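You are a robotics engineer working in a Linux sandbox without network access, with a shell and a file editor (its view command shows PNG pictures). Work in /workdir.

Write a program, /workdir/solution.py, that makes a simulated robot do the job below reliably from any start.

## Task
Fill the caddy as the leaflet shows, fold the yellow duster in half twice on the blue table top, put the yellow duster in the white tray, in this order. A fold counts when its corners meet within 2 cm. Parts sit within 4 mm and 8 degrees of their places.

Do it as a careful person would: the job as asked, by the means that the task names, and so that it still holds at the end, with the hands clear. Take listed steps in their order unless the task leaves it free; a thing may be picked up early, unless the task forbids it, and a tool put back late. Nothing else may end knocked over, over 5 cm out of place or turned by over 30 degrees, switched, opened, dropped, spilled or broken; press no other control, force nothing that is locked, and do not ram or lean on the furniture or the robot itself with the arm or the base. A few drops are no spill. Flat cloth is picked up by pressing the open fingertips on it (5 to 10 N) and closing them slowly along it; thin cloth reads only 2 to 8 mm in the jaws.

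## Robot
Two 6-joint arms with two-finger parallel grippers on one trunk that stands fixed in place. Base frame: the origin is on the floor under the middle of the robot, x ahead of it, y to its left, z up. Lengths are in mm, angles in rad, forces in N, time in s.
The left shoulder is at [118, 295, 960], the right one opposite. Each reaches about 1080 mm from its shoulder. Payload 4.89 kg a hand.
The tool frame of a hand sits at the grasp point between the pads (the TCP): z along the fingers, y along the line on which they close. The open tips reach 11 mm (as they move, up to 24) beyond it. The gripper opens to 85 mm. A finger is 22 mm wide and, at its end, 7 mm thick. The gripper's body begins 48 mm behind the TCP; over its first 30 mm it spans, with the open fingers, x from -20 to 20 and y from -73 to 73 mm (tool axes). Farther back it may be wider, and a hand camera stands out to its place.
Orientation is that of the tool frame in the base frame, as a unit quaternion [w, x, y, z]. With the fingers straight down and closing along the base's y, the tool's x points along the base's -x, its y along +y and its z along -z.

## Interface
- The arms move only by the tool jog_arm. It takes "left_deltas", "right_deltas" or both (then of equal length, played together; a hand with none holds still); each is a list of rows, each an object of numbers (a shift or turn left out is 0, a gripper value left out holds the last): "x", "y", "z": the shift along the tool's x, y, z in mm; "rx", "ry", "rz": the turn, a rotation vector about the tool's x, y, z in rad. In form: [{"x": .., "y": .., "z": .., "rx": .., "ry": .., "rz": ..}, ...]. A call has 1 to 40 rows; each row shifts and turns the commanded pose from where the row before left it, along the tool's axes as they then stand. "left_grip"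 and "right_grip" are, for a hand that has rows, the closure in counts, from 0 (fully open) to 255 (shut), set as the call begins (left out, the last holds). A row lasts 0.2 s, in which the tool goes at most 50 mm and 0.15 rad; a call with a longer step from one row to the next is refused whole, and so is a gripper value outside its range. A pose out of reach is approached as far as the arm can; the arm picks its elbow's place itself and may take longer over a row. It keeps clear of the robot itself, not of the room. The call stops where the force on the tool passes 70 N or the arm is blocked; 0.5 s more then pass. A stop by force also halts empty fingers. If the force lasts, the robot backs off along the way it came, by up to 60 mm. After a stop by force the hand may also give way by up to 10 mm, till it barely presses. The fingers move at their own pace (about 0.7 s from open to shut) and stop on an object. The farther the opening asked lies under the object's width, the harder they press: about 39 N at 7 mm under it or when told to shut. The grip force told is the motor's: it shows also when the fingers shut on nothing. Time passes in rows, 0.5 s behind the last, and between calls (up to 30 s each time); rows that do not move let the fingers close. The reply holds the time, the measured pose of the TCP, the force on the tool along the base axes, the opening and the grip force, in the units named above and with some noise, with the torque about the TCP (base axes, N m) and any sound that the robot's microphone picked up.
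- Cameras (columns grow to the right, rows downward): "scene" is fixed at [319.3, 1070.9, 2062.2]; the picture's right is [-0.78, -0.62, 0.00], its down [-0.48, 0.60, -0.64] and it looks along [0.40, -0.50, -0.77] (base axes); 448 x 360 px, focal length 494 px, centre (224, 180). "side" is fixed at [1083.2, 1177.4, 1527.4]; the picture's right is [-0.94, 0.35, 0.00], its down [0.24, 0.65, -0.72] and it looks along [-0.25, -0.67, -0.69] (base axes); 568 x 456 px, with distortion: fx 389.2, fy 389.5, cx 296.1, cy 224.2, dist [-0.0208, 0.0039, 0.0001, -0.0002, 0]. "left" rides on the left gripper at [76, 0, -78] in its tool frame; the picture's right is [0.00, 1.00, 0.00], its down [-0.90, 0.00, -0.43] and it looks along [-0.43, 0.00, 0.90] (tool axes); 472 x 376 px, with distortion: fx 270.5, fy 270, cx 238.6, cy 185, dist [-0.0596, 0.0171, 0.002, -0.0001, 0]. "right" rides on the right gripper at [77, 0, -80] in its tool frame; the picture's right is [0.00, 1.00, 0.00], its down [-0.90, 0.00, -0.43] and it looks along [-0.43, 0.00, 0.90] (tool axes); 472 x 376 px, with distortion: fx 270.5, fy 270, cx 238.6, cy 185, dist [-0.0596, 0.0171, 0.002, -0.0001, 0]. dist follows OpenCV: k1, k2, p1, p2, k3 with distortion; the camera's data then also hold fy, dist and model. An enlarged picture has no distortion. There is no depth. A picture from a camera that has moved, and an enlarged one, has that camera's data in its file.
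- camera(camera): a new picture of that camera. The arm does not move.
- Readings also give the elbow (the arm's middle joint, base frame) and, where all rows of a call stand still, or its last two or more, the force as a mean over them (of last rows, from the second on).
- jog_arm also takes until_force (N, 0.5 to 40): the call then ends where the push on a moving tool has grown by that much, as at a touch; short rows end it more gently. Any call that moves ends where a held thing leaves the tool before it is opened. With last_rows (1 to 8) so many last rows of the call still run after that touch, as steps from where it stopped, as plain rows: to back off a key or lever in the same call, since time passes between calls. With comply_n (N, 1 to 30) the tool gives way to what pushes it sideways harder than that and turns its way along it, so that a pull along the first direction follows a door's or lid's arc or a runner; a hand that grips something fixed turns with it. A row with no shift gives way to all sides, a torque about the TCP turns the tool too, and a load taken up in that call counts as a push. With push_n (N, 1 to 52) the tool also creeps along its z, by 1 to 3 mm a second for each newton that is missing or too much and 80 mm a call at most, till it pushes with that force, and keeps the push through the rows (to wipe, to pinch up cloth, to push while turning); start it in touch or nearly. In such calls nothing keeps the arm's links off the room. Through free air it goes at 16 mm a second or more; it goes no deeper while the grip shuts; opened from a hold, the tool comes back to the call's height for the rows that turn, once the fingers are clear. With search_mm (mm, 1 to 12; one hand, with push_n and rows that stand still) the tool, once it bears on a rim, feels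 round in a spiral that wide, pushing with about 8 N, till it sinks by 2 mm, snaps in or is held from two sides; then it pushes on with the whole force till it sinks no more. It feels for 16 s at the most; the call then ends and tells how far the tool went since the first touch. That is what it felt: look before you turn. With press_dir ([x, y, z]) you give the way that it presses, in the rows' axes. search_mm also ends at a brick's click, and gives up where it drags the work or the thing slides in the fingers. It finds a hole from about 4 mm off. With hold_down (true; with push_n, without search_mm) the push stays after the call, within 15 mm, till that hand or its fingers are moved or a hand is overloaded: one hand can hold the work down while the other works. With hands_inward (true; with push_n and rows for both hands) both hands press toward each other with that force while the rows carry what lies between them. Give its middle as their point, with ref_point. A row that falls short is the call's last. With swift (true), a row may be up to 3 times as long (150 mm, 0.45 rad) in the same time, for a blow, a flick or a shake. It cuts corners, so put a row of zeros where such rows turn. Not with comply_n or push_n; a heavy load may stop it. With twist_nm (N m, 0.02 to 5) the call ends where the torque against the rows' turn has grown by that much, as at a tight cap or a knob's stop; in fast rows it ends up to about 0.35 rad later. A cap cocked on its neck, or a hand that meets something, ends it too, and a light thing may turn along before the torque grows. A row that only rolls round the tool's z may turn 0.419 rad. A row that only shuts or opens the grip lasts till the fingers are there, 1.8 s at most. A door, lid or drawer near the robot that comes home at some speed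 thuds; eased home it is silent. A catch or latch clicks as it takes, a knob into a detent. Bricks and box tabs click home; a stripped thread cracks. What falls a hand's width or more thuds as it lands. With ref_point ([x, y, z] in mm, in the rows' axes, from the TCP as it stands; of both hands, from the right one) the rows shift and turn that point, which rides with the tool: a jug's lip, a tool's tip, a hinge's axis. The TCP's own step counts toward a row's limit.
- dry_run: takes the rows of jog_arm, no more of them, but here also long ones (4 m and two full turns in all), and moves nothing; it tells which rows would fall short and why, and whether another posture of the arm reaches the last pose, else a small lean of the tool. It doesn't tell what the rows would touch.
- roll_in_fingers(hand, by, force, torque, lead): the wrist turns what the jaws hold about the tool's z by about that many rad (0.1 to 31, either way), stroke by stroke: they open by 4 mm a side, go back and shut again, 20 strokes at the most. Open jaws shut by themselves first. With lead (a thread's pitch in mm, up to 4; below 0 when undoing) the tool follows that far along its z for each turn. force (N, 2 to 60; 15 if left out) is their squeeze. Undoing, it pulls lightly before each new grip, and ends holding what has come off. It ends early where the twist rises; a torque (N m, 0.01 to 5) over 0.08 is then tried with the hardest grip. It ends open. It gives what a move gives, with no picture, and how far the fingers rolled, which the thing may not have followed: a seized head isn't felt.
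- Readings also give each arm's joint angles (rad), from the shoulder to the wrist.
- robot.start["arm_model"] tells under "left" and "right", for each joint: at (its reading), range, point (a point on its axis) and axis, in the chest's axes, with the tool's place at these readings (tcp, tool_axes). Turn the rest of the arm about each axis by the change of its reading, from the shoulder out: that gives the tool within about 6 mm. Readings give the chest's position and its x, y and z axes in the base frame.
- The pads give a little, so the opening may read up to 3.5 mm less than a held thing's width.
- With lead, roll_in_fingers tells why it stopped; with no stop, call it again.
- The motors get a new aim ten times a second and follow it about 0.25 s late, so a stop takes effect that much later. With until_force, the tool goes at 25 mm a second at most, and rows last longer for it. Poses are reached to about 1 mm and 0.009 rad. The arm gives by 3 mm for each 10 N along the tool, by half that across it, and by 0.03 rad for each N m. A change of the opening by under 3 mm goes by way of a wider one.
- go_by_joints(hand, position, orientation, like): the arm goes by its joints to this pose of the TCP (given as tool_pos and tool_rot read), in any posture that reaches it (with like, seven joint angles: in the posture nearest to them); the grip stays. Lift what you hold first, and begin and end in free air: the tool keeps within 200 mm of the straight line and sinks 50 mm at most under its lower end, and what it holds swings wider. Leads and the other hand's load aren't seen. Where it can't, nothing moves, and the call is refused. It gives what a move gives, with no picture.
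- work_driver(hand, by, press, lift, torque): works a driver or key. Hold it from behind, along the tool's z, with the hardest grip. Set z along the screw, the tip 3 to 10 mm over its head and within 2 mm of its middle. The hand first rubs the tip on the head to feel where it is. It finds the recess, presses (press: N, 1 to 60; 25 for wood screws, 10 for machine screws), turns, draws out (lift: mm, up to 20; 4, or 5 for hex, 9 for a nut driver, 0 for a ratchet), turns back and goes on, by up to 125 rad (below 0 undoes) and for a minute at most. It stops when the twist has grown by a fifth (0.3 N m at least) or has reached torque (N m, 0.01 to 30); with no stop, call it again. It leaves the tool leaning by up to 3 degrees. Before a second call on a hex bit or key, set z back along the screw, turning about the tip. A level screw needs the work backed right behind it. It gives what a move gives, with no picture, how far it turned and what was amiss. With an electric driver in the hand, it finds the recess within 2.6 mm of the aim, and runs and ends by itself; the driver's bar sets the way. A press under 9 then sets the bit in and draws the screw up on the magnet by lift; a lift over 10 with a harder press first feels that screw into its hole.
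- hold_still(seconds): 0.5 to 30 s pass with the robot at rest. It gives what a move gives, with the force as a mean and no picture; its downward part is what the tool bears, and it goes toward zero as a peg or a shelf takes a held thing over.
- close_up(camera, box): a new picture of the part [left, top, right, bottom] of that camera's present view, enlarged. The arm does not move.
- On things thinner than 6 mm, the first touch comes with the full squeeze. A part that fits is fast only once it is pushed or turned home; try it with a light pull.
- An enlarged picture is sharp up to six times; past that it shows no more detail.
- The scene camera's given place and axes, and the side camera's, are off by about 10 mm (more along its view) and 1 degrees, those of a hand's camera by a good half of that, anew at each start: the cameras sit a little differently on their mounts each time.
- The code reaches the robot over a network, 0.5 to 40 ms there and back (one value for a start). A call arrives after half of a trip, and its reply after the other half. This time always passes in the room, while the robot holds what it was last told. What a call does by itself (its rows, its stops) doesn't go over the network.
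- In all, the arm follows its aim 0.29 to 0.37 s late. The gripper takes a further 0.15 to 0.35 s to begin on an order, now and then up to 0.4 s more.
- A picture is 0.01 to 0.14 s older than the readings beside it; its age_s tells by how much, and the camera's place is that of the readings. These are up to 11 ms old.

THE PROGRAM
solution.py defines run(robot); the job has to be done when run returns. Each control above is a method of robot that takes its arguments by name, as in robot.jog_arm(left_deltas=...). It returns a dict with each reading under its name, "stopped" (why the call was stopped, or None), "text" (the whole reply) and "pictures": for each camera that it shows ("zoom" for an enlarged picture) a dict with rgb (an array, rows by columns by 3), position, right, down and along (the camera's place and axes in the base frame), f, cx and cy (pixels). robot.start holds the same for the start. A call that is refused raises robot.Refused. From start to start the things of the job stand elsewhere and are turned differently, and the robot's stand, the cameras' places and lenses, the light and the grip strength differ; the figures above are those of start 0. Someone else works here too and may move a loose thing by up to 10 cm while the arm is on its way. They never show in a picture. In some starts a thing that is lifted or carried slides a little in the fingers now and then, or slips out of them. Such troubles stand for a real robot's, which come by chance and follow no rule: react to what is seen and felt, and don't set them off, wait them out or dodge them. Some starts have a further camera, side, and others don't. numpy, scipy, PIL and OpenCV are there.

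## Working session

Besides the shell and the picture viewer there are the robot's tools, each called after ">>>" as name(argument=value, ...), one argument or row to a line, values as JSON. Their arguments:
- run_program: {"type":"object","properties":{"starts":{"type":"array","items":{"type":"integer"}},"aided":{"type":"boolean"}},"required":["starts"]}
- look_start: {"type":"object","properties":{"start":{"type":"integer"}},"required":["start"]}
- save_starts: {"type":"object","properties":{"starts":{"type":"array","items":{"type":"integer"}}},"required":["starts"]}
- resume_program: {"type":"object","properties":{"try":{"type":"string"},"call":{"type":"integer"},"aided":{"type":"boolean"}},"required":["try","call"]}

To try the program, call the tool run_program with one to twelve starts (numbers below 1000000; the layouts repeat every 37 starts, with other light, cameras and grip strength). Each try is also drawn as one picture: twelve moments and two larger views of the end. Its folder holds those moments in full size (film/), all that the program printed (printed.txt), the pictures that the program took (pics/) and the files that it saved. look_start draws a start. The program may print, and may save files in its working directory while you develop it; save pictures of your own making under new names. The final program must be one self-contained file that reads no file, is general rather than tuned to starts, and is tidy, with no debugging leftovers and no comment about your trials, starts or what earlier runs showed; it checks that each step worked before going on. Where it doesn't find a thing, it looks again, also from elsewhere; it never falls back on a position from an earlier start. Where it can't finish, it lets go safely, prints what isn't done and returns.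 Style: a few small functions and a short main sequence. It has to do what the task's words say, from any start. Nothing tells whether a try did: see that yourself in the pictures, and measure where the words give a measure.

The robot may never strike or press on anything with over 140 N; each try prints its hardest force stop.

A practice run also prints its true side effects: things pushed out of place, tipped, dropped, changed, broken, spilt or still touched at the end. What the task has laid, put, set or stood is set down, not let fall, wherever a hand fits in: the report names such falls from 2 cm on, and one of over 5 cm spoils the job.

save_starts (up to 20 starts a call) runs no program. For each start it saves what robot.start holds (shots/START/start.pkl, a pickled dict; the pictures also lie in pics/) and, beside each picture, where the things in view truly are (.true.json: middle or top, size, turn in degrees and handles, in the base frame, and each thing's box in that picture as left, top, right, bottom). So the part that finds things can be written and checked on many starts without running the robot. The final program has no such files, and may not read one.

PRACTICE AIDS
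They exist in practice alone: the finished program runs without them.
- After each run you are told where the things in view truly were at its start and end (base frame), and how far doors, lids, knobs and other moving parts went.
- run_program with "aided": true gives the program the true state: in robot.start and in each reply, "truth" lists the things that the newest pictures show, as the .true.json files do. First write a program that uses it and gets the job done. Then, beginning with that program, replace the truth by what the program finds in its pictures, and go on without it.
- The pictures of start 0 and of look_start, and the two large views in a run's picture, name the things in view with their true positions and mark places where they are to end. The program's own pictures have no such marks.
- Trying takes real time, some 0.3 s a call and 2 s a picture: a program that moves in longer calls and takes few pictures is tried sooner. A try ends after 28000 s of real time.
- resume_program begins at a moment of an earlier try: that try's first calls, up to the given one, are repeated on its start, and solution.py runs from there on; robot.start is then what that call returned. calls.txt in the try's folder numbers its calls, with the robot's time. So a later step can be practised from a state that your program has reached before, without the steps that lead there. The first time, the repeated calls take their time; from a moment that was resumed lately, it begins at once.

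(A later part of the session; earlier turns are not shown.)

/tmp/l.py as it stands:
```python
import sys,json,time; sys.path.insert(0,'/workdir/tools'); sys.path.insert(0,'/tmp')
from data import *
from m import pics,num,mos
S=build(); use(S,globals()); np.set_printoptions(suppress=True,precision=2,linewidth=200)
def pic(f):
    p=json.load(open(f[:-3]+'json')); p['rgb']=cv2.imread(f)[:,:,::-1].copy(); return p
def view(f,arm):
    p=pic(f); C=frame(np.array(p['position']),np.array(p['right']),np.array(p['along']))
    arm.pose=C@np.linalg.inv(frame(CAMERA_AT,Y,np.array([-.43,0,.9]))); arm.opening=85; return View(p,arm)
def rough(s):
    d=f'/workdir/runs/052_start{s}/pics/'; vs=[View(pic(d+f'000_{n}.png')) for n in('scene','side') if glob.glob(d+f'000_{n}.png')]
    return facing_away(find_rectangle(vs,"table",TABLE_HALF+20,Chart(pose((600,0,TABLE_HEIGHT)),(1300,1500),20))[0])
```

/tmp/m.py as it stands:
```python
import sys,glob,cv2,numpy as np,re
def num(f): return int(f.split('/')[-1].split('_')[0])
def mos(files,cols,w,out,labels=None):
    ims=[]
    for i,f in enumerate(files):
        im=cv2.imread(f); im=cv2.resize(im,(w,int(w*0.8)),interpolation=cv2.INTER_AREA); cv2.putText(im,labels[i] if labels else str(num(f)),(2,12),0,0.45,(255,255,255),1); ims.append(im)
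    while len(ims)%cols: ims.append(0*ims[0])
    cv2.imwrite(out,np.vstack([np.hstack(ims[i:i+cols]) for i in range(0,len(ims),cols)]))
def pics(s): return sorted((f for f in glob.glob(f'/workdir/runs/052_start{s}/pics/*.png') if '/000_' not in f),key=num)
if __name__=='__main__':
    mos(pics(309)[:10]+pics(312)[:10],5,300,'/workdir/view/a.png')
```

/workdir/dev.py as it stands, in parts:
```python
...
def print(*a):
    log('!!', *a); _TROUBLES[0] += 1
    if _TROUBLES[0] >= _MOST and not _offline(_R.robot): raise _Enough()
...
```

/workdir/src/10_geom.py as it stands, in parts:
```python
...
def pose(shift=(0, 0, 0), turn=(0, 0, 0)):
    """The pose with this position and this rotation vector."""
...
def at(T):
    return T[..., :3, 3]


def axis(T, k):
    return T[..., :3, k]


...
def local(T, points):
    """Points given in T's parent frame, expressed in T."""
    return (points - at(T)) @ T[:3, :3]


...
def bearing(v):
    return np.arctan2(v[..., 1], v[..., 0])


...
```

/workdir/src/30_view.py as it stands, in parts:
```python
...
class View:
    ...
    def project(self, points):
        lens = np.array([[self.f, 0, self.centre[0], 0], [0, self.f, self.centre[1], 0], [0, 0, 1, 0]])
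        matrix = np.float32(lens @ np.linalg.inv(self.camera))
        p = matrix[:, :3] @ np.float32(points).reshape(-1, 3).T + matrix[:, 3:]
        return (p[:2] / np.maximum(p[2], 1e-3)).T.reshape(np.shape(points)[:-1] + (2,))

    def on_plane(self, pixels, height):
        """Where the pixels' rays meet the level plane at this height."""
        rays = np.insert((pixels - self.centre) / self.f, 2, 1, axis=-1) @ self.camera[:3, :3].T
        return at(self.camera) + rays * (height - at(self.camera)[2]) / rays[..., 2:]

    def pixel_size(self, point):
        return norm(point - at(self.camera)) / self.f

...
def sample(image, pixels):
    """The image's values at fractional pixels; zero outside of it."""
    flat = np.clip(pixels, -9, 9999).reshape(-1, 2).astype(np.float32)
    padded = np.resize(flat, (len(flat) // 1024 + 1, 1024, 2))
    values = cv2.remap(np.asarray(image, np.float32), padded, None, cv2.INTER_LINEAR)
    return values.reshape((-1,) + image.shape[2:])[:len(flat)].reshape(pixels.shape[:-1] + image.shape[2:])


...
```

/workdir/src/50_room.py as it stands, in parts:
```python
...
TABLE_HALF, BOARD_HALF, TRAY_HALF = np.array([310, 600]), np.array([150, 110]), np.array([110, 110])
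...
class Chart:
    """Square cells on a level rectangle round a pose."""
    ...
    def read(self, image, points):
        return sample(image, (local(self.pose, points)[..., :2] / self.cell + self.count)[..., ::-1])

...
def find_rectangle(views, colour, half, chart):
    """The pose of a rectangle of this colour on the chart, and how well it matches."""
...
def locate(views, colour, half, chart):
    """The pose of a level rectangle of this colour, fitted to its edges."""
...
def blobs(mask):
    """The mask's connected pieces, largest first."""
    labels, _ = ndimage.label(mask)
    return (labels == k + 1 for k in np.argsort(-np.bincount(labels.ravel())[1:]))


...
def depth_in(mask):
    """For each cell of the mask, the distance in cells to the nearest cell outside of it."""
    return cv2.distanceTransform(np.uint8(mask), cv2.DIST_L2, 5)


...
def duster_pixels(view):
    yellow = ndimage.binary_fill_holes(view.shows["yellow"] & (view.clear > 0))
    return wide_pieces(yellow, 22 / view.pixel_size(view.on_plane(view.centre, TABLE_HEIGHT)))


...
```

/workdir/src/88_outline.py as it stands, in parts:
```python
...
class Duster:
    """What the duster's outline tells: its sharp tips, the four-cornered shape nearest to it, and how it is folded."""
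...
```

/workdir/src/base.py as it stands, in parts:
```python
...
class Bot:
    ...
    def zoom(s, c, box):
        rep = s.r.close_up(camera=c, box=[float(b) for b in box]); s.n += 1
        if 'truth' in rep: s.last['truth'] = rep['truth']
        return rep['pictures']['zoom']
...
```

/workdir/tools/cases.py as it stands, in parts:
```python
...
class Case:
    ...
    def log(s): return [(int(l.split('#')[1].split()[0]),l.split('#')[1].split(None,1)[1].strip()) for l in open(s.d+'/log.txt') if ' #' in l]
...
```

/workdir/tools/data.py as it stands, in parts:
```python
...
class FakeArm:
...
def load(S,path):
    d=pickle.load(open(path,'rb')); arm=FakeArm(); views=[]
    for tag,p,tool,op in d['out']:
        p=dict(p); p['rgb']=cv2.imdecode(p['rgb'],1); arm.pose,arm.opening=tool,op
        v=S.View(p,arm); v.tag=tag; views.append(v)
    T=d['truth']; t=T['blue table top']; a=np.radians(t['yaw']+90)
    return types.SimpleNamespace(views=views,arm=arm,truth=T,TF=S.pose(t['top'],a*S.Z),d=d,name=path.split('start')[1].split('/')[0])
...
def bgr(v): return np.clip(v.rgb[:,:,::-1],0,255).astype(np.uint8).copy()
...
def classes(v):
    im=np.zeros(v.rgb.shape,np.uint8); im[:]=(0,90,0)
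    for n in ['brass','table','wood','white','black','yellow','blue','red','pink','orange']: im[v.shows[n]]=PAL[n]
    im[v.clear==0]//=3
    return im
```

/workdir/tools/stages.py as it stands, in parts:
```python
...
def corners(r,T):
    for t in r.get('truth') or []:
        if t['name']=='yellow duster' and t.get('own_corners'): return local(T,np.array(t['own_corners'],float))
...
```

```bash
cd /workdir; diff <(sed -n '/hands on cloth/,$p' runs/050_start20/solution.py | grep -v '^$') <(sed -n '/hands on cloth/,$p' runs/051_start272/solution.py | grep -v '^$') | cut -c1-190 | head -150; grep -h " w \|way put" runs/050_start{20,34,7}/log.txt | tail -12 | cut -c1-100; for s in 272 259 292 262 291 275; do grep -A1 "way put" runs/051_start$s/log.txt | tail -2 | cut -c1-100; done
```

```text
112,113c112,113
<     held = [arm.opening for arm in paths]
<     if not all(thickness[0] < width < thickness[1] for width in held):
---
>     held = np.sort([arm.opening for arm in paths])
>     if not np.all((thickness[0] < held) & (held < thickness[1])):
150c150,152
<     return [(-55, DUSTER + 5, 0), (-55, 50, 0), (10, 40, 0), (end - 50, 33, 0), (end, 8, 0), (end + 20, 5, 0), (end + 40, 36, 0)]
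---
>     stroke = 20 if end > 180 else 5
>     return [(x, z, 0) for x, z in ((-55, DUSTER + 5), (-55, 50), (10, 40), (end - 50, 33), (end, 8),
>                                    (end + stroke, 5), (end + 2 * stroke, 36))]
192c194
< FOLDED_SIZES = ((320, 320), (345, 345)), ((155, 322), (173, 344)), ((155, 155), (175, 175))
---
> FOLDED_SIZES = ((320, 320), (345, 345)), ((155, 285), (173, 344)), ((155, 155), (176, 176))
245c247
<     def lies_folded(self, times):
---
>     def lies_folded(self, times, slack=0):
248c250
<         return self.ragged < 13 and np.all(self.size < most) and np.all(np.sort(self.sides)[::2] > least)
---
>         return self.ragged < 13 + slack and np.all(self.size < most + slack) and np.all(np.sort(self.sides)[::2] > least - slack)
271,273c273,276
< FOLD_GENTLY = True
< ANY_LAYERS, ONE_LAYER, SEVERAL_LAYERS = (0.9, 15), (0.9, 6.5), (2.3, 9)
< SHEET_ENDS, FOLD_ENDS = (325, *range(245, 139, -15)), (185, 172, 160, 145, 130)
---
> SHEET_ENDS, FOLD_ENDS = (325, 245, 230, 215, 200, 185, 170), (185, 172, 160, 145, 130)
> MOST_STEPS, STEPS_OF_AN_ATTEMPT = 36, 11
> # Least and most that the jaws should read; on the strip, the hand at the loose edges holds more than that at the crease
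> ANY_LAYERS, ONE_LAYER, TWO_LAYERS, FOUR_LAYERS = (0.9, 30), (0.9, 6.5), ((2.5, 3.65), 5.5), (2.3, 9)
405c408
<     pinch(paths, FOLD_OPENING, ONE_LAYER if duster.share > 0.7 else SEVERAL_LAYERS, evenly=True, gently=FOLD_GENTLY or duster.share > 0.7)
---
>     pinch(paths, FOLD_OPENING, ONE_LAYER if duster.share > 0.7 else TWO_LAYERS, evenly=True, gently=True)
425,428c428,429
<     pinch(paths, 48, SEVERAL_LAYERS, evenly=True)
<     follow(paths, 1, -4, speed=90)
<     follow(paths, -4, -2, speed=90)
<     follow(paths, -2, speed=90)
---
>     pinch(paths, 48, FOUR_LAYERS, evenly=True)
>     follow(paths, 1, speed=90)
434c435,436
<     """Look at the duster, take the step that its shape calls for, and so on till it lies folded in the tray."""
---
>     """Look at the duster, take the step that its shape calls for, and so on till it lies folded in the tray;
>     returns what is not done."""
438,439c440,441
<     for _ in range(30):
<         sky = Skyline(room, PARTS)
---
>     for step in range(MOST_STEPS):
>         sky, slack = Skyline(room, PARTS), 8 * (step + STEPS_OF_AN_ATTEMPT > MOST_STEPS)
442c444
<             folds = max((times for times in range(made + 1) if duster.lies_folded(times)), default=None)
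---
>             folds = max((times for times in range(made + 1) if duster.lies_folded(times, slack * bool(times))), default=None)
459c461
<                     return
---
>                     return [] if duster.lies_folded(2) else ["the duster's corners may not meet"]
466c468,478
<     print("the duster does not lie folded twice in the tray")
---
>     return ["the duster does not lie folded twice in the tray"]
> # ---------------------------------------------------------------- the job
> def find_room(robot, arms):
>     """Find the table, put the nearer arm first and park the other, and let the nearer one look round."""
>     table = find_table(robot, arms)
>     arms.sort(key=lambda arm: norm(arm.shoulder - at(table)))
>     park(arms[1])
>     with suppress(Trouble):
>         return explore(arms[0], table)
>     arms[0].mount_error = np.eye(4)
>     return explore(arms[0], shifted(table, -40 * axis(table, 0)))
470,474c482,492
<     table = find_table(robot, arms)
<     main, helper = sorted(arms, key=lambda arm: norm(arm.shoulder - at(table)))
<     park(helper)
<     room = explore(main, table)
<     fill_caddy(main, room)
---
>     try:
>         room = find_room(robot, arms)
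>     except Trouble as trouble:
>         print(f"Not done: all of the job, as {trouble}")
>         return
>     not_done = fill_caddy(arms[0], room)
>     not_done += fold_and_put_away(arms, room)
>     for arm in arms:
>         with suppress(Trouble):
>             park(arm)
>     print("Not done: " + "; ".join(not_done) if not_done else "Done")
613,638c631,634
< _MOST = 4
< def where(tag, paths):
<     arm = next(iter(paths)); _R.camera(camera=arm.name)
<     C = true_corners(); f = level(np.cross(axis(arm.pose, 0), Z)); f = f * np.sign(f @ (tip(arm) - C.mean(axis=0)))
<     log('  ' + tag, state(), 'tips', tf([tip(a) for a in paths]), *['w%.1f' % a.opening for a in paths], 'long', (C.mean(axis=0) @ f - C @ f).round().astype(int))
< _follow = follow
< def follow(paths, first, last=None, **k):
<     caller = sys._getframe(1).f_code.co_name
<     if caller == 'put_in_tray' and first == 1: where('pinched', paths)
<     r = _follow(paths, first, last, **k)
<     if caller == 'put_in_tray': where({-4: 'at rim', -2: 'over', None: 'laid'}[last], paths)
<     return r
< Duster.lies_folded = lambda d, t: _lies(d, t) if t == 0 else (0.42 < d.share < 0.6 and d.size[0] < 185, d.share < 0.34 and d.size[1] < 190)[t - 1]
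< _after('see_duster', lambda d, *a: (setattr(G, 'duster', d), _R.t > (520 if d.share > 0.3 or d.ragged > 22 else 640) and (_ for _ in ()).throw(_Enough())))
< def _run(robot):
<     global FOLD_GENTLY
<     arms, room = cloth_room(robot)
<     k = ticket(arms[0].name); G.most = 17
<     FOLD_GENTLY = k % 2 == 1; tilt = -0.45 if k % 3 == 2 else -0.75
<     OVER_THE_RIM[1:3] = [(x, z, tilt) for x, z, _ in OVER_THE_RIM[1:3]]
<     log('variant', k, 'gently', FOLD_GENTLY, 'tilt', tilt)
<     fold_and_put_away(arms, room)
<     sky = Skyline(room, PARTS); near = carry(room.bay, [DUSTER / 2 * X])[0]
<     if _R.t < 560:
<         unfold(arms[0], room, sky, G.duster, true_corners().mean(axis=0) - G.duster.middle)
<         for _ in range(3): spread_out(arms, room, sky, see_duster(arms, room, sky, near), [])
---
> _MOST = 40; G.most = 99
> _after('see_duster', lambda d, *a: _R.t > 1650 and (_ for _ in ()).throw(_Enough()))
> _after('shift_duster', lambda r, arm, room: _R and log('shifted', _R.truth.get('yellow duster', {}).get('centre')))
> _after('fill_caddy', lambda r, arm, room: log('CADDY DONE', r, *[p.name[:9] + ':' + _err(p) for p in PARTS if not _err(p).startswith('ok')]))
  492 #246  way put_in_tray l [-119,-26] [-72,-491] lean [[6, 46]]
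  508 #254  w 3.7/25
  544 #280  w 2.5/21
  110 #61  w 2.1/33 2.3/32
  165 #83  w 3.5/7 2.3/33
  213 #105  w 2.2/32 2.8/32
  262 #127  w 2.1/33 2.0/32
  362 #181  w 2.5/10 2.4/14
  416 #205  w 4.2/32 6.2/4
  449 #221  way put_in_tray l [-130,-30] [-113,-456] lean [[6, 26]]
  466 #229  w 3.1/32
  502 #255  w 2.2/32
  931 #576  way put_in_tray l [-131,-32] [-41,-436] lean [[6, 38]]
  948 #584  w 4.5/42
 1067 #626  way put_in_tray l [-125,-31] [-131,-432] lean [[6, 23]]
 1084 #634  w 3.7/23
 1037 #580  way put_in_tray l [-126,-32] [-99,-466] lean [[6, 30]]
 1053 #588  w 3.1/33
  886 #517  way put_in_tray l [-128,-20] [-85,-392] lean [[6, 23]]
  903 #525  w 7.1/31
 1096 #681  way put_in_tray l [-130,-27] [-146,-403] lean [[6, 16]]
 1114 #689  w 3.3/35
  959 #565  way put_in_tray r [-129,-30] [-122,-482] lean [[6, 5]]
  976 #573  w 3.6/21
```

```bash
cd /tmp; cat > /tmp/g.py <<'E'
from l import *
import pickle
from cases import Case
def outline_of(v,h):
    mid=v.on_plane(v.size/2,740+h); chart=Chart(pose(mid),(260,260),1)
    share,seen=chart.share([v],duster_pixels); patch=next(blobs(share>.5))
    cells=max(cv2.findContours(np.uint8(patch),cv2.RETR_EXTERNAL,cv2.CHAIN_APPROX_NONE)[0],key=len)[:,0]
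    return ndimage.gaussian_filter1d(chart.points[cells[:,1],cells[:,0]],1,axis=0,mode='wrap')
out=[]
def add(name,sp,f,arm):
    v=view(f,arm); out.append((name,sp,f,arm.mount_error,arm.balance,outline_of(v,8)))
def zooms(d): 
    F=sorted((f for f in glob.glob(d+'/pics/*zoom.png')),key=num); return [f for f in F if json.load(open(f[:-3]+'json'))['position'][2]>1120]
if sys.argv[1]=='a':
  for s,sp in((304,16),(307,16),(311,16),(313,23),(314,26),(310,28),(306,37),(308,0)):
    arm=FakeArm(); arm.mount_error,arm.balance=pickle.load(open(f'/tmp/me{s}.pkl','rb')); G=zooms(f'/workdir/runs/052_start{s}')
    for f in ([g for g in G if num(g) in(663,860)] if s==308 else [g for g in G if num(g)==805] if s==306 else G[-1:]): add(s,sp,f,arm)
  arm=FakeArm(); arm.mount_error,arm.balance=pickle.load(open(f'/tmp/me306.pkl','rb'))
  T=pose((829,-156,762),np.radians(7)*Z)
  for f in [f for f in pics(306) if 805<num(f)<850 and 'left' in f][::2]:
    v=view(f,arm); a=find_rectangle([v],'white',TRAY_HALF,Chart(T,(260,260),4)); b=locate([v],'white',TRAY_HALF,Chart(T,(260,260),4)); print(num(f),at(a[0]),a[1],at(b),np.degrees(bearing(axis(b,0))))
  f=[f for f in pics(306) if num(f)>805][0]; v=view(f,arm); cv2.imwrite('/workdir/view/b.png',np.hstack([bgr(v),classes(v)]))
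else:
  for b,s,sp in((51,272,13),(51,259,14),(51,292,18),(51,275,18),(51,285,17),(51,262,12),(51,291,23)):
    d=f'/workdir/runs/0{b}_start{s}'; F=sorted((f for f in glob.glob(d+'/pics/*.png') if '/000_' not in f),key=num)
    arm=FakeArm(); view(F[0],arm); add(s,sp,zooms(d)[-1],arm)
pickle.dump(out,open(f'/tmp/fin{sys.argv[1]}.pkl','wb'))
E
python3 g.py a > o1 2>&1 & python3 g.py b > o2 2>&1; wait; cat o1 o2
cat > /tmp/h.py <<'E'
from l import *
import pickle
D=pickle.load(open('/tmp/fina.pkl','rb'))+pickle.load(open('/tmp/finb.pkl','rb')); ims=[]
for name,sp,f,me,bal,outline in D:
    arm=FakeArm(); arm.mount_error,arm.balance=me,bal; v=view(f,arm); d=Duster(outline)
    chart=Chart(pose(d.middle,bearing(d.corners[1]-d.corners[0])*Z),(100,100),0.7)
    rgb=sample(v.rgb,v.project(chart.points)); shade=np.log(rgb[...,:2].sum(-1)+20)
    inside=cv2.fillPoly(np.zeros(chart.shape,np.uint8),[np.int32(local(chart.pose,outline)[:,1::-1]/chart.cell+chart.count)],1)
    depth=chart.cell*depth_in(inside)
    best=np.zeros(chart.shape)
    for a in range(0,180,15):
        y,x=np.mgrid[-12:13,-12:13]; c,s=np.cos(np.radians(a)),np.sin(np.radians(a)); p,q=c*x+s*y,-s*x+c*y
        g=np.exp(-p*p/2/1.2**2-q*q/2/5**2); k=g*(p*p/1.2**2-1); k-=g*k.sum()/g.sum()
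        best=np.maximum(best,np.abs(cv2.filter2D(shade,-1,k/np.abs(k).sum())))
    noise=np.median(best[depth>30]); r=best/noise*(depth>3.5)
    res=[]
    for th in(3.5,5,7):
        lab,n=ndimage.label(r>th,np.ones((3,3))); m=np.bincount(lab.ravel())[lab]*(lab>0)>25
        res.append(round(float(depth[m&(depth<45)].max(initial=0))))
        if th==5: m5=m
    print(name,sp,'noise %.4f'%noise,res,d.size.round(),'px %.2f'%v.pixel_size(d.middle))
    im=np.uint8(rgb[...,::-1].clip(0,255)).copy(); im2=cv2.cvtColor(np.uint8((r*25).clip(0,255)),cv2.COLOR_GRAY2BGR); im2[m5]=(0,0,255)
    cv2.putText(im,f'{name} {sp}',(90,140),0,.7,(0,0,0),2); ims.append(np.hstack([im,im2]))
while len(ims)%3: ims.append(0*ims[0])
cv2.imwrite('/workdir/view/a.png',np.vstack([np.hstack(ims[i:i+3]) for i in range(0,len(ims),3)]))
E
python3 h.py
```

```text
808 [ 932.85 -312.51  762.  ] 0.36577877 [ 940.97 -322.23  762.  ] 10.337359442155057
821 [ 944.76 -311.05  762.  ] 0.3341454 [ 956.88 -311.59  762.  ] 16.48087526374876
835 [ 976.52 -307.15  762.  ] 0.30708814 [ 981.36 -313.77  762.  ] 15.235503033427516
Traceback (most recent call last):
  File "/tmp/g.py", line 21, in <module>
    v=view(f,arm); a=find_rectangle([v],'white',TRAY_HALF,Chart(T,(260,260),4)); b=locate([v],'white',TRAY_HALF,Chart(T,(260,260),4)); print(num(f),at(a[0]),a[1],at(b),np.degrees(bearing(axis(b,0))))
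                                                                                   ~~~~~~^^^^^^^^^^^^^^^^^^^^^^^^^^^^^^^^^^^^^^^^^^^^
  File "/workdir/src/50_room.py", line 59, in locate
    raise Trouble(f"no {colour} rectangle was found")
S.Trouble: no white rectangle was found
Traceback (most recent call last):
  File "/tmp/h.py", line 3, in <module>
    D=pickle.load(open('/tmp/fina.pkl','rb'))+pickle.load(open('/tmp/finb.pkl','rb')); ims=[]
                  ~~~~^^^^^^^^^^^^^^^^^^^^^^
FileNotFoundError: [Errno 2] No such file or directory: '/tmp/fina.pkl'
```

View /workdir/view/a.png

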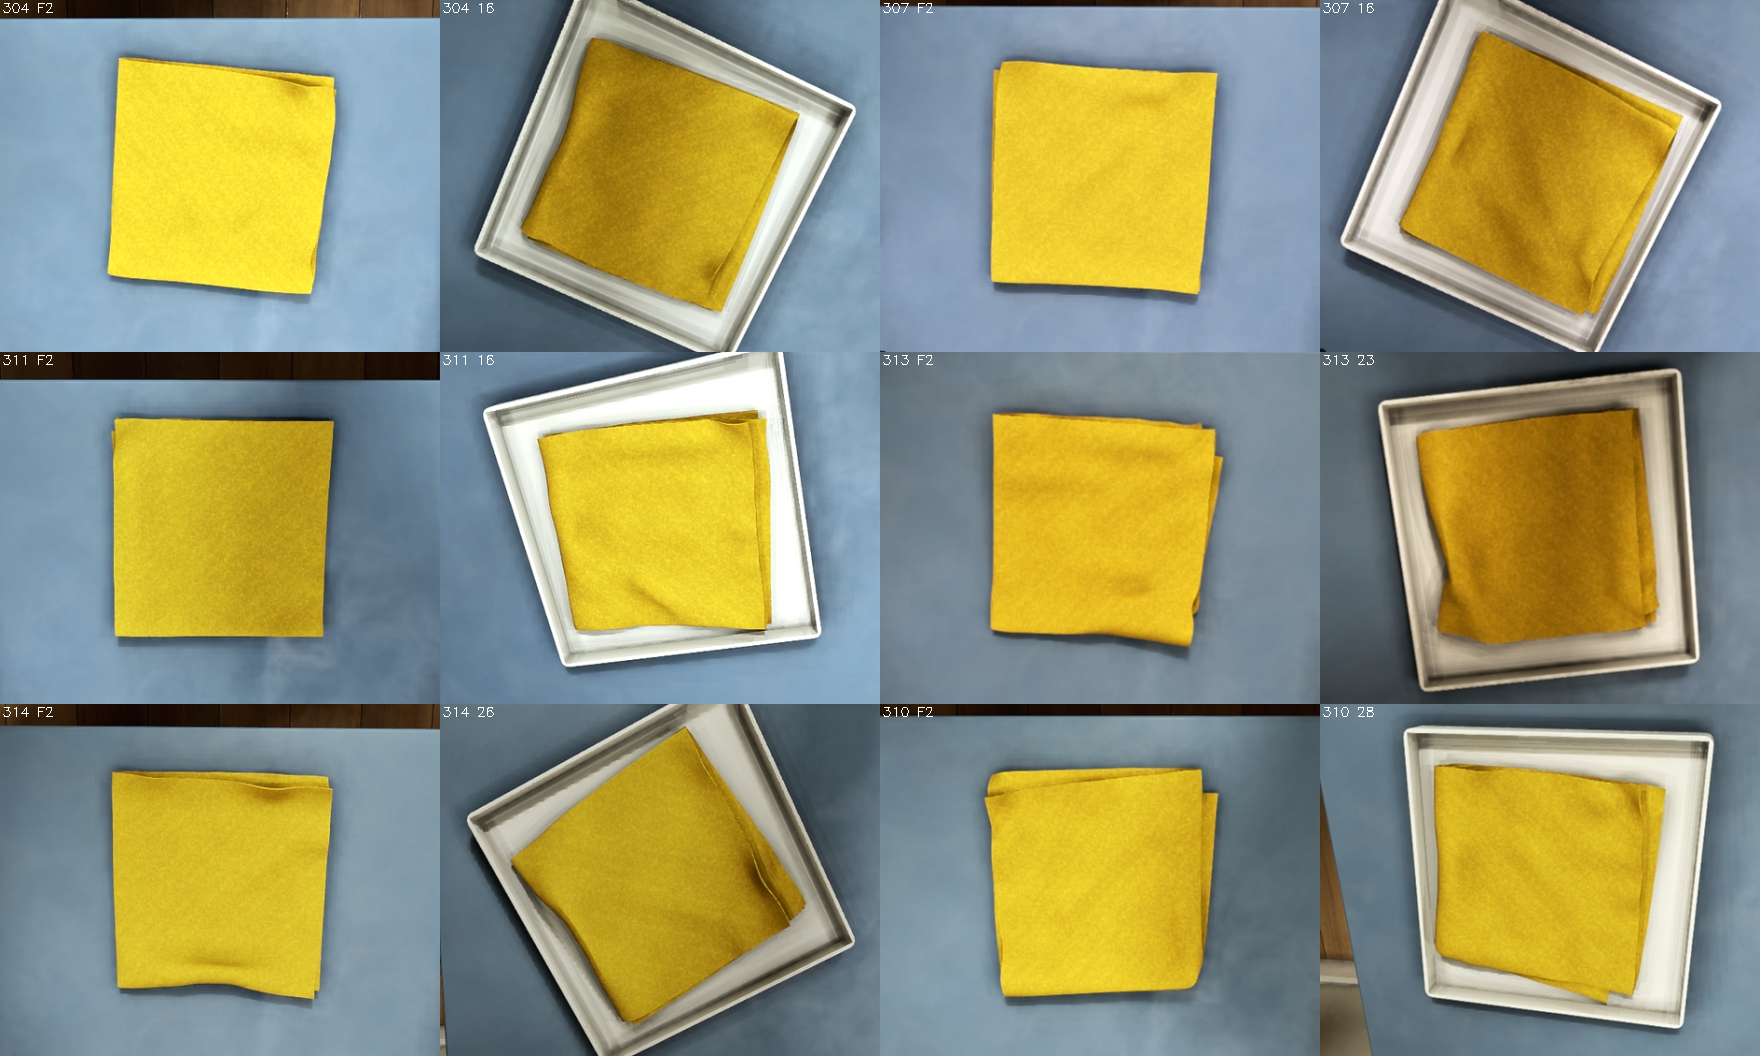

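View /workdir/view/b.png

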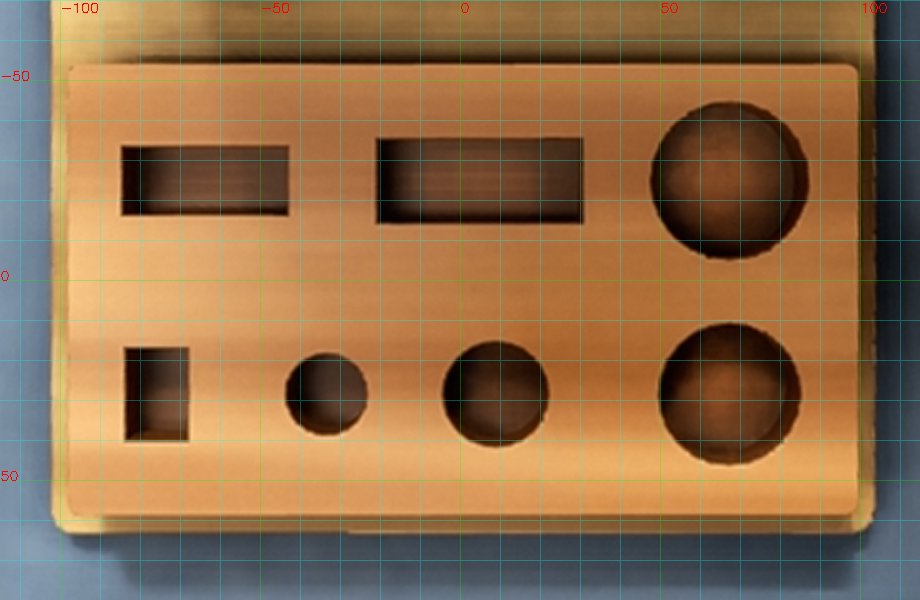

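```bash
cd /tmp; python3 - <<'E'
s=open('/tmp/g.py').read()
s=s.replace("805<num(f)<850 and 'left' in f][::2]:","782<num(f)<809 and 'left' in f]:").replace("v=view(f,arm); a=find","v=view(f,arm); v.shows['white']|=duster_pixels(v); a=find").replace("b=locate([v],'white',TRAY_HALF,Chart(T,(260,260),4))","b=a[0]")
open('/tmp/g.py','w').write(s)
E
python3 g.py a; python3 h.py
```

```text
785 [ 829. -156.  762.] 0.8426687 [ 829. -156.  762.] 9.0
802 [ 829. -156.  762.] 0.79125875 [ 829. -156.  762.] 9.0
808 [ 829. -156.  762.] 0.79864347 [ 829. -156.  762.] 9.0
304 16 noise 0.0090 [18, 17, 17] [168. 172.] px 0.73
307 16 noise 0.0085 [19, 15, 13] [172. 172.] px 0.74
311 16 noise 0.0063 [22, 13, 10] [172. 173.] px 0.74
313 23 noise 0.0080 [14, 13, 0] [170. 175.] px 0.73
314 26 noise 0.0065 [24, 22, 22] [168. 173.] px 0.73
310 28 noise 0.0059 [17, 17, 17] [175. 179.] px 0.74
306 37 noise 0.0053 [34, 31, 29] [169. 170.] px 0.73
308 0 noise 0.0089 [29, 24, 23] [170. 178.] px 0.74
308 0 noise 0.0085 [10, 9, 9] [172. 177.] px 0.75
272 13 noise 0.0068 [29, 26, 23] [166. 172.] px 0.73
259 14 noise 0.0056 [13, 11, 9] [170. 171.] px 0.72
292 18 noise 0.0047 [16, 16, 15] [168. 171.] px 0.72
275 18 noise 0.0099 [16, 16, 14] [170. 175.] px 0.74
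285 17 noise 0.0063 [17, 16, 16] [172. 177.] px 0.74
262 12 noise 0.0063 [11, 10, 7] [171. 173.] px 0.74
291 23 noise 0.0056 [16, 15, 15] [172. 174.] px 0.74
```

View /workdir/view/a.png

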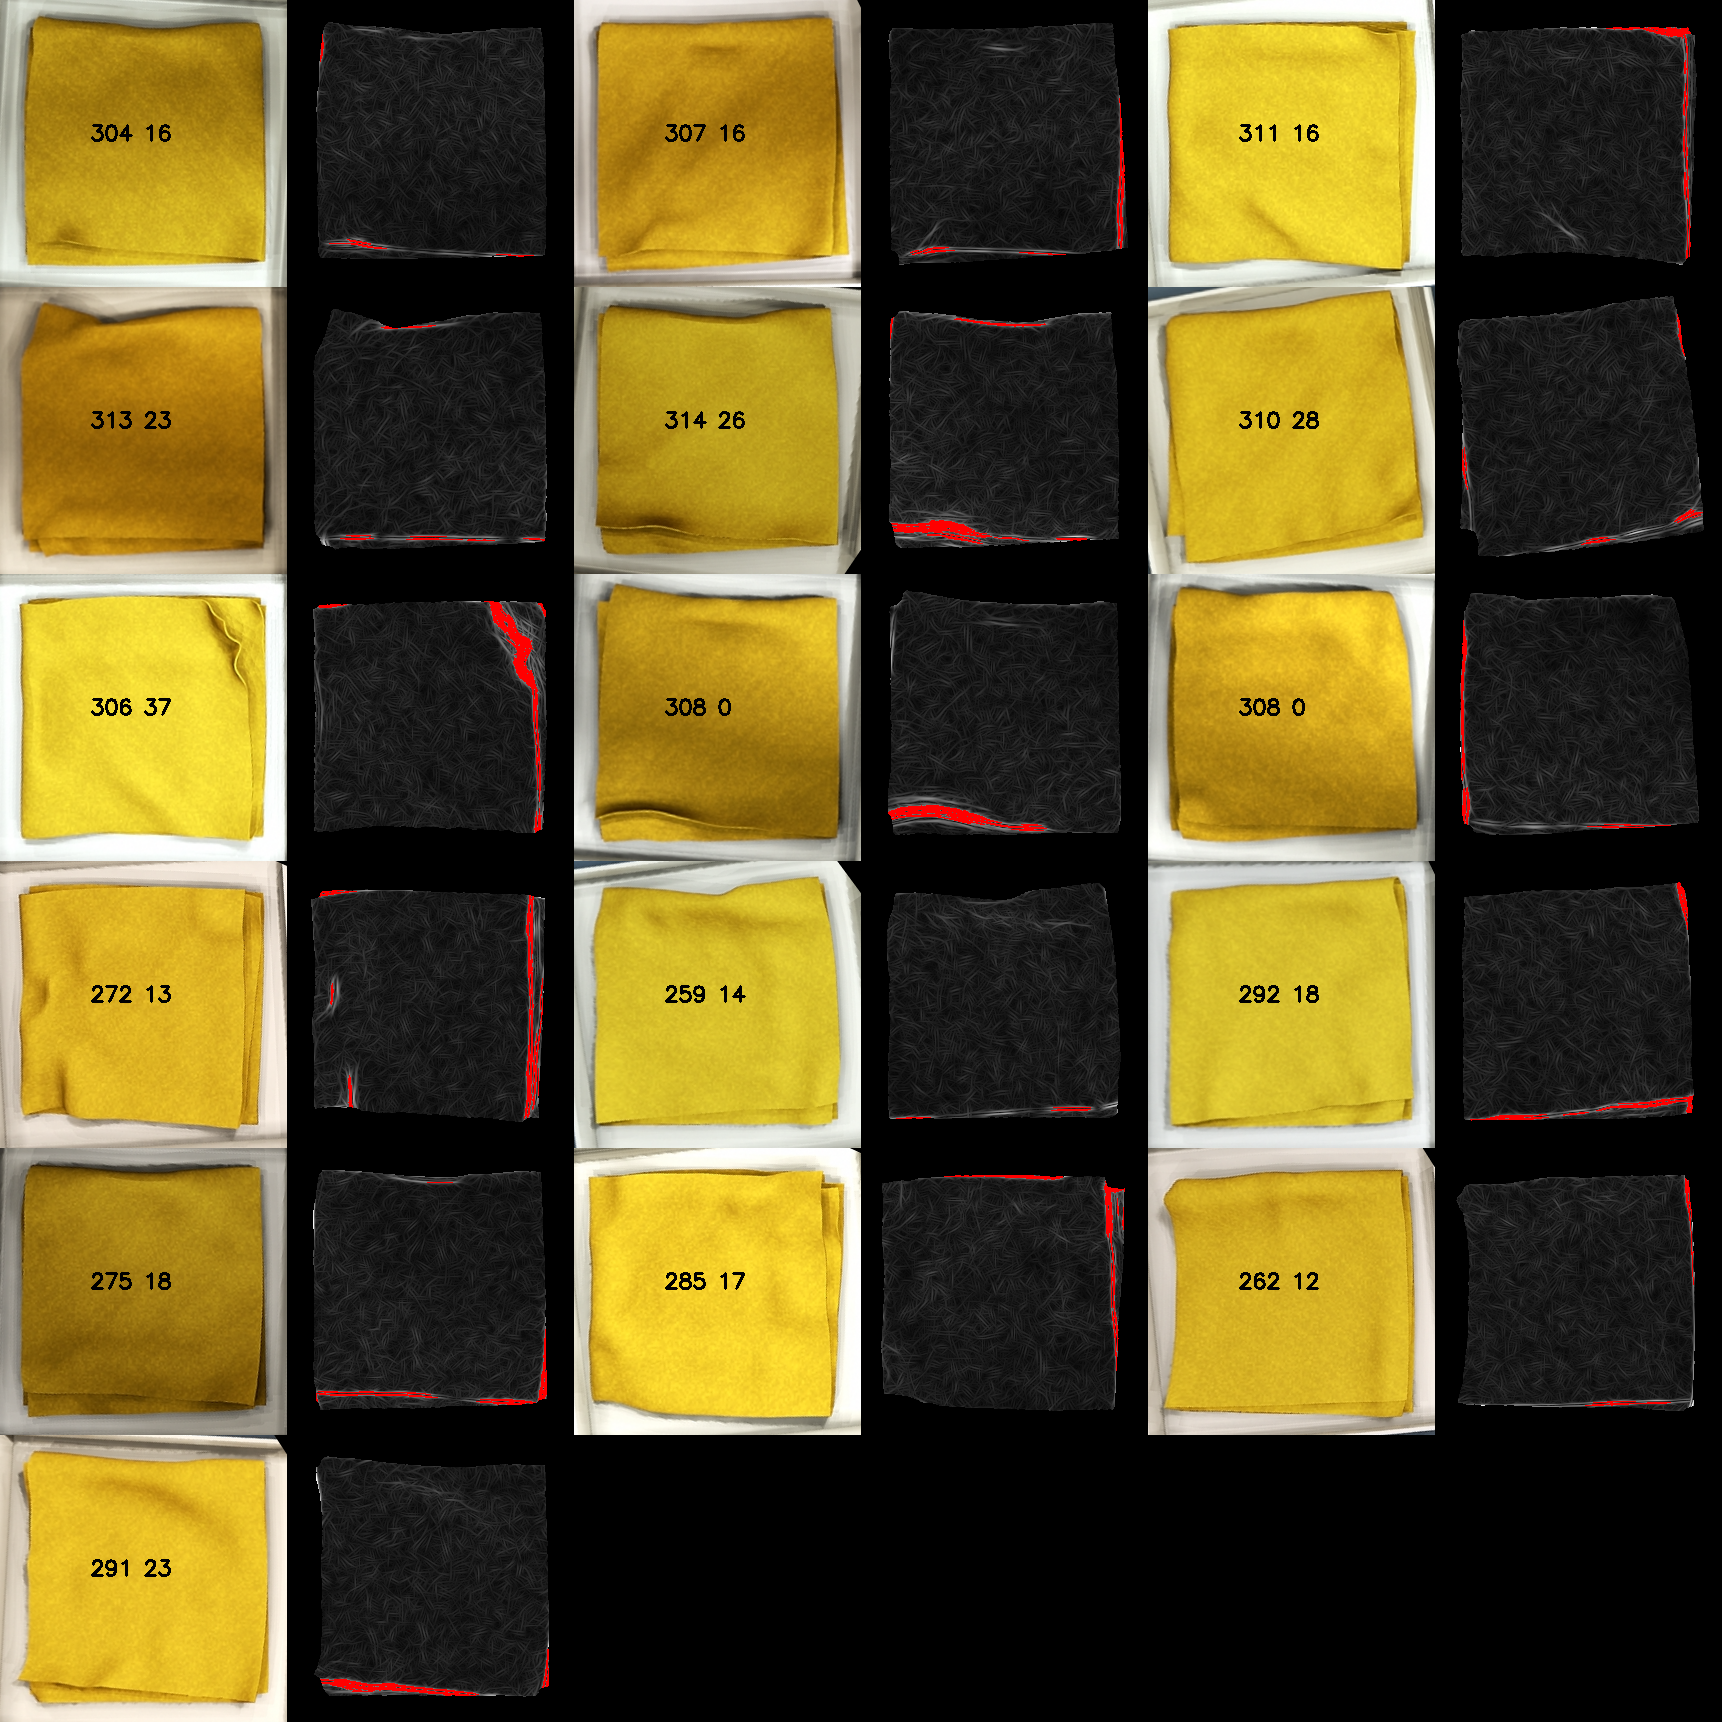

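View /workdir/view/b.png

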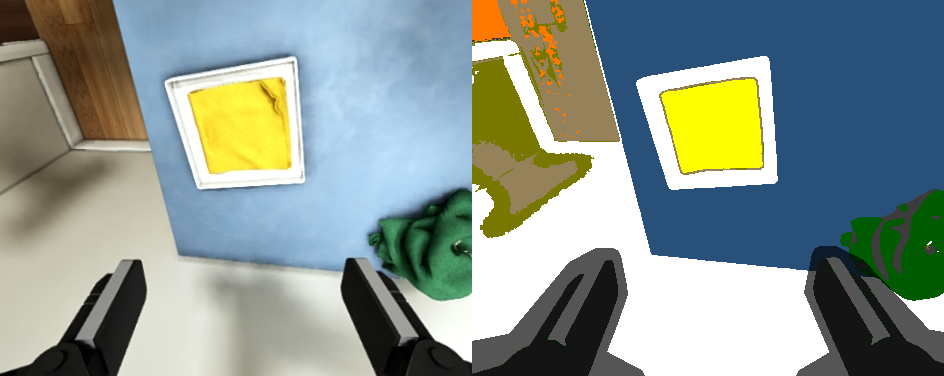

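```bash
cd /workdir; wc -l src/*.py; cat src/75_look.py; cat exp.py; cat mk.sh
```

```text
   112 src/10_geom.py
   178 src/20_arm.py
   113 src/30_view.py
   158 src/40_shapes.py
   157 src/50_room.py
   100 src/60_parts.py
   150 src/70_plan.py
   144 src/75_look.py
   206 src/80_caddy.py
   181 src/85_hands.py
    75 src/87_lanes.py
    91 src/88_outline.py
   239 src/90_duster.py
    29 src/99_main.py
    84 src/base.py
    99 src/kin0.py
  2116 total


# ---------------------------------------------------------------- looking round

def go_to_look(arm, table, target, offset, turn=0, sky=None):
    """Aim the camera at the target from this offset in the table's axes, or from as near to there as the arm gets."""
    eye = target + table[:3, :3] @ offset
    for _ in range(40):
        T = sight_pose(eye, target, bearing(axis(table, 0)) + turn)
        if not arm.reaches(T):
            eye = eye + 15 * level(arm.shoulder - eye)
        elif sky and sky.hand_gap(arm, T, FULLY_OPEN, 12) < 20:
            eye = eye + 12 * Z - 6 * axis(table, 0)
        else:
            break
    opening = None if arm.holds else FULLY_OPEN
    if sky:
        travel(arm, sky, T, opening=opening, speed=240)
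    else:
        arm.go(T, opening=opening, speed=240)


def look(arm, table, target, offset, turn=0, width=None, sky=None):
    go_to_look(arm, table, target, offset, turn, sky)
    return snap(arm, target if width else None, width)


def park(arm):
    arm.go(frame(np.array([440, 450 * arm.side, 1100]), -X, -Z), speed=240)


def find_table(robot, arms):
    """The table's rough pose from the fixed cameras; if they don't show it, again with the arms drawn back."""
    pictures = robot.start["pictures"]
    names = [name for name in pictures if name not in ("left", "right")]
    for _ in range(2):
        in_the_way = np.concatenate([arm.links(arm.pose) for arm in arms])
        views = [View(pictures[name], in_the_way=in_the_way) for name in names]
        table, match = find_rectangle(views, "table", TABLE_HALF + 20, Chart(pose((600, 0, TABLE_HEIGHT)), (1300, 1500), 20))
        if match > 0.2:
            return facing_away(table)
        for arm in arms:
            park(arm)
        pictures = {name: robot.camera(camera=name)["pictures"][name] for name in names}
    raise Trouble("the blue table was not found")


def best_caddy(views, table):
    finds = [find_caddy(view, table) for view in views if view.shows["wood"].mean() > 0.04]
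    return max(finds, key=lambda find: find[1], default=(table, 0))


def overview(arm, table):
    """Pictures of the whole table from high up, and the pose of the caddy in them."""
    views = []
    for x, ys in ((-150, (-390, -130, 130, 390)), (-50, (260, 0, -260))):
        views += [look(arm, table, carry(table, [(x, y, 0)])[0], (-130, 0, 470)) for y in ys]
        caddy, match = best_caddy(views[-len(ys):], table)
        if match > 22:
            return views, caddy
    raise Trouble("the caddy was not found")


def explore(arm, table):
    """Calibrate the hand's camera on the caddy's holes, and find the big things on the table."""
    views, caddy = overview(arm, table)
    stands = (((-30, 110, 270), -1.3), ((-10, 0, 290), 0), ((-30, -110, 270), 1.3), ((-150, 0, 250), 0))
    near = [look(arm, caddy, at(caddy), offset, turn, 190) for offset, turn in stands]
    views += [look(arm, caddy, carry(caddy, [(-40, y, 0)])[0], (-30, 0, 300)) for y in (-130, 130)]
    caddy, edges = fit_edges(CADDY, caddy, near + views, (12, 12, 9, 9, 6, 6, 4, 3, 2, 1.5, 1.5), (30, 30, 30, 0, 0, 0.1), calibrate=True)
    if fit_edges(CADDY, caddy, near, (1.5,), np.zeros(6))[1] < 0.5:
        raise Trouble("the camera could not be calibrated on the caddy")
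    table = shifted(table, (at(caddy)[2] - CADDY.height - BOARD_HEIGHT - at(table)[2]) * Z)
    room = Room(locate(views, "table", TABLE_HALF, Chart(table, TABLE_HALF + 200, 10)))
    room.caddy = caddy
    room.board = locate(views, "wood", BOARD_HALF, Chart(shifted(room.table, BOARD_HEIGHT * Z), TABLE_HALF, 6))
    room.tray = locate(views, "white", TRAY_HALF, Chart(shifted(room.table, TRAY_HEIGHT * Z), TABLE_HALF, 6))
    room.map_duster(views)
    room.map_clutter(views)
    return room


def track_caddy(room, views, start):
    """Fit the caddy anew, from this pose, to the rims that the parts leave in sight; they move along with it."""
    placed = [part for part in PARTS if part.placed]
    views = [view.without([carry(hole_of(start, part), part.shape.corners.clip([-99, -99, CADDY.depth], None))
                           for part in placed]) for view in views]
    fits = [fit_edges(CADDY, start @ pose(by), views, (6, 4, 3, 2, 1.5, 1.5), (3, 3, 0, 0, 0, 0.01))
            for by in grid([0, -7, 7], [0, -7, 7], [0])]
    caddy, edges = max(fits, key=lambda fit: fit[1] + 0.05 * (fit is fits[0]))
    if edges > 0.45 and norm(carry(caddy, CADDY.points) - carry(room.caddy, CADDY.points)).max() > 1.5:
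        room.caddy = caddy
        for part in placed:
            part.pose = hole_of(caddy, part)
    return edges > 0.45


def survey(arm, room, whole_table=False):
    """Look over the board and its surroundings, or over the whole table, and find the parts that are still loose."""
    middle = 0 if whole_table else local(room.table, at(room.board))[1] - 40
    front = [(-200, y, -110) for y in np.arange(-450, 451, 180) if whole_table or abs(y) < 300]
    back = [(-100 + 60 * whole_table, y, -10) for y in np.arange(420, -421, -210) if whole_table or abs(y) < 300]
    sky = Skyline(room, PARTS)
    views = [look(arm, room.table, carry(room.table, [(x, middle + y, 0)])[0], (lean, 0, 320), sky=sky)
             for x, y, lean in front + back]
    if not track_caddy(room, views, room.caddy):
        track_caddy(room, views, best_caddy(views, room.table)[0])
    room.map_duster(views)
    for view in views:
        room.weigh(view)
    for part in sorted(PARTS, key=lambda part: (not part.placed, PLAINEST_FIRST.index(part.shape.colours[0]))):
        if not part.placed:
            fits = search(room, part, views)
            part.leads = [hole_of(room.caddy, part)] * part.inserted + [T for score, _, T in fits[:3] if score > 0.14]
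            part.pose = part.leads[0] if part.leads else None
        for view in views if part.pose is not None else ():
            explain(view, part)


def close_look(arm, room, part, offset):
    """An enlarged picture of the part, without the parts that stand in front of it."""
    middle = middle_of(part)
    view = look(arm, room.table, middle, offset, width=55 + 0.7 * part.shape.height, sky=Skyline(room, PARTS))
    nearer = lambda other: norm((middle_of(other) - at(view.camera))[:2]) < norm((middle - at(view.camera))[:2])
    view = view.without([carry(other.pose, other.shape.corners) for other in PARTS if other.placed and nearer(other)])
    room.weigh(view)
    return view


def inspect(arm, room, part):
    """Follow the part's leads till enlarged pictures show it, and fit its pose to them; returns the pictures."""
    for part.pose in part.leads:
        views = []
        for offset in ((-90, 70, 220), (10, -70, 230), (-100, -50, 210)):
            views.append(close_look(arm, room, part, offset))
            if len(views) > 1:
                spots = middle_of(part) + grid(range(-15, 16, 3), range(-15, 16, 3), [0])
                poses = [part.pose, *likely_poses(room, part.shape, views, spots)]
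                _, edges, T = best_fit(room, part.shape, views, poses, 12)
                if edges > 0.5:
                    part.pose, part.leads = T, [T]
                    return views
    part.pose, part.leads = None, []
    raise Trouble(f"the {part.name} was not found")

_MOST = 40; G.most = 99
_after('see_duster', lambda d, *a: _R.t > 1650 and (_ for _ in ()).throw(_Enough()))
_after('shift_duster', lambda r, arm, room: _R and log('shifted', _R.truth.get('yellow duster', {}).get('centre')))
_after('fill_caddy', lambda r, arm, room: log('CADDY DONE', r, *[p.name[:9] + ':' + _err(p) for p in PARTS if not _err(p).startswith('ok')]))
#!/bin/bash
cd /workdir; cat "$@" > solution.py; python3 -m py_compile solution.py
```

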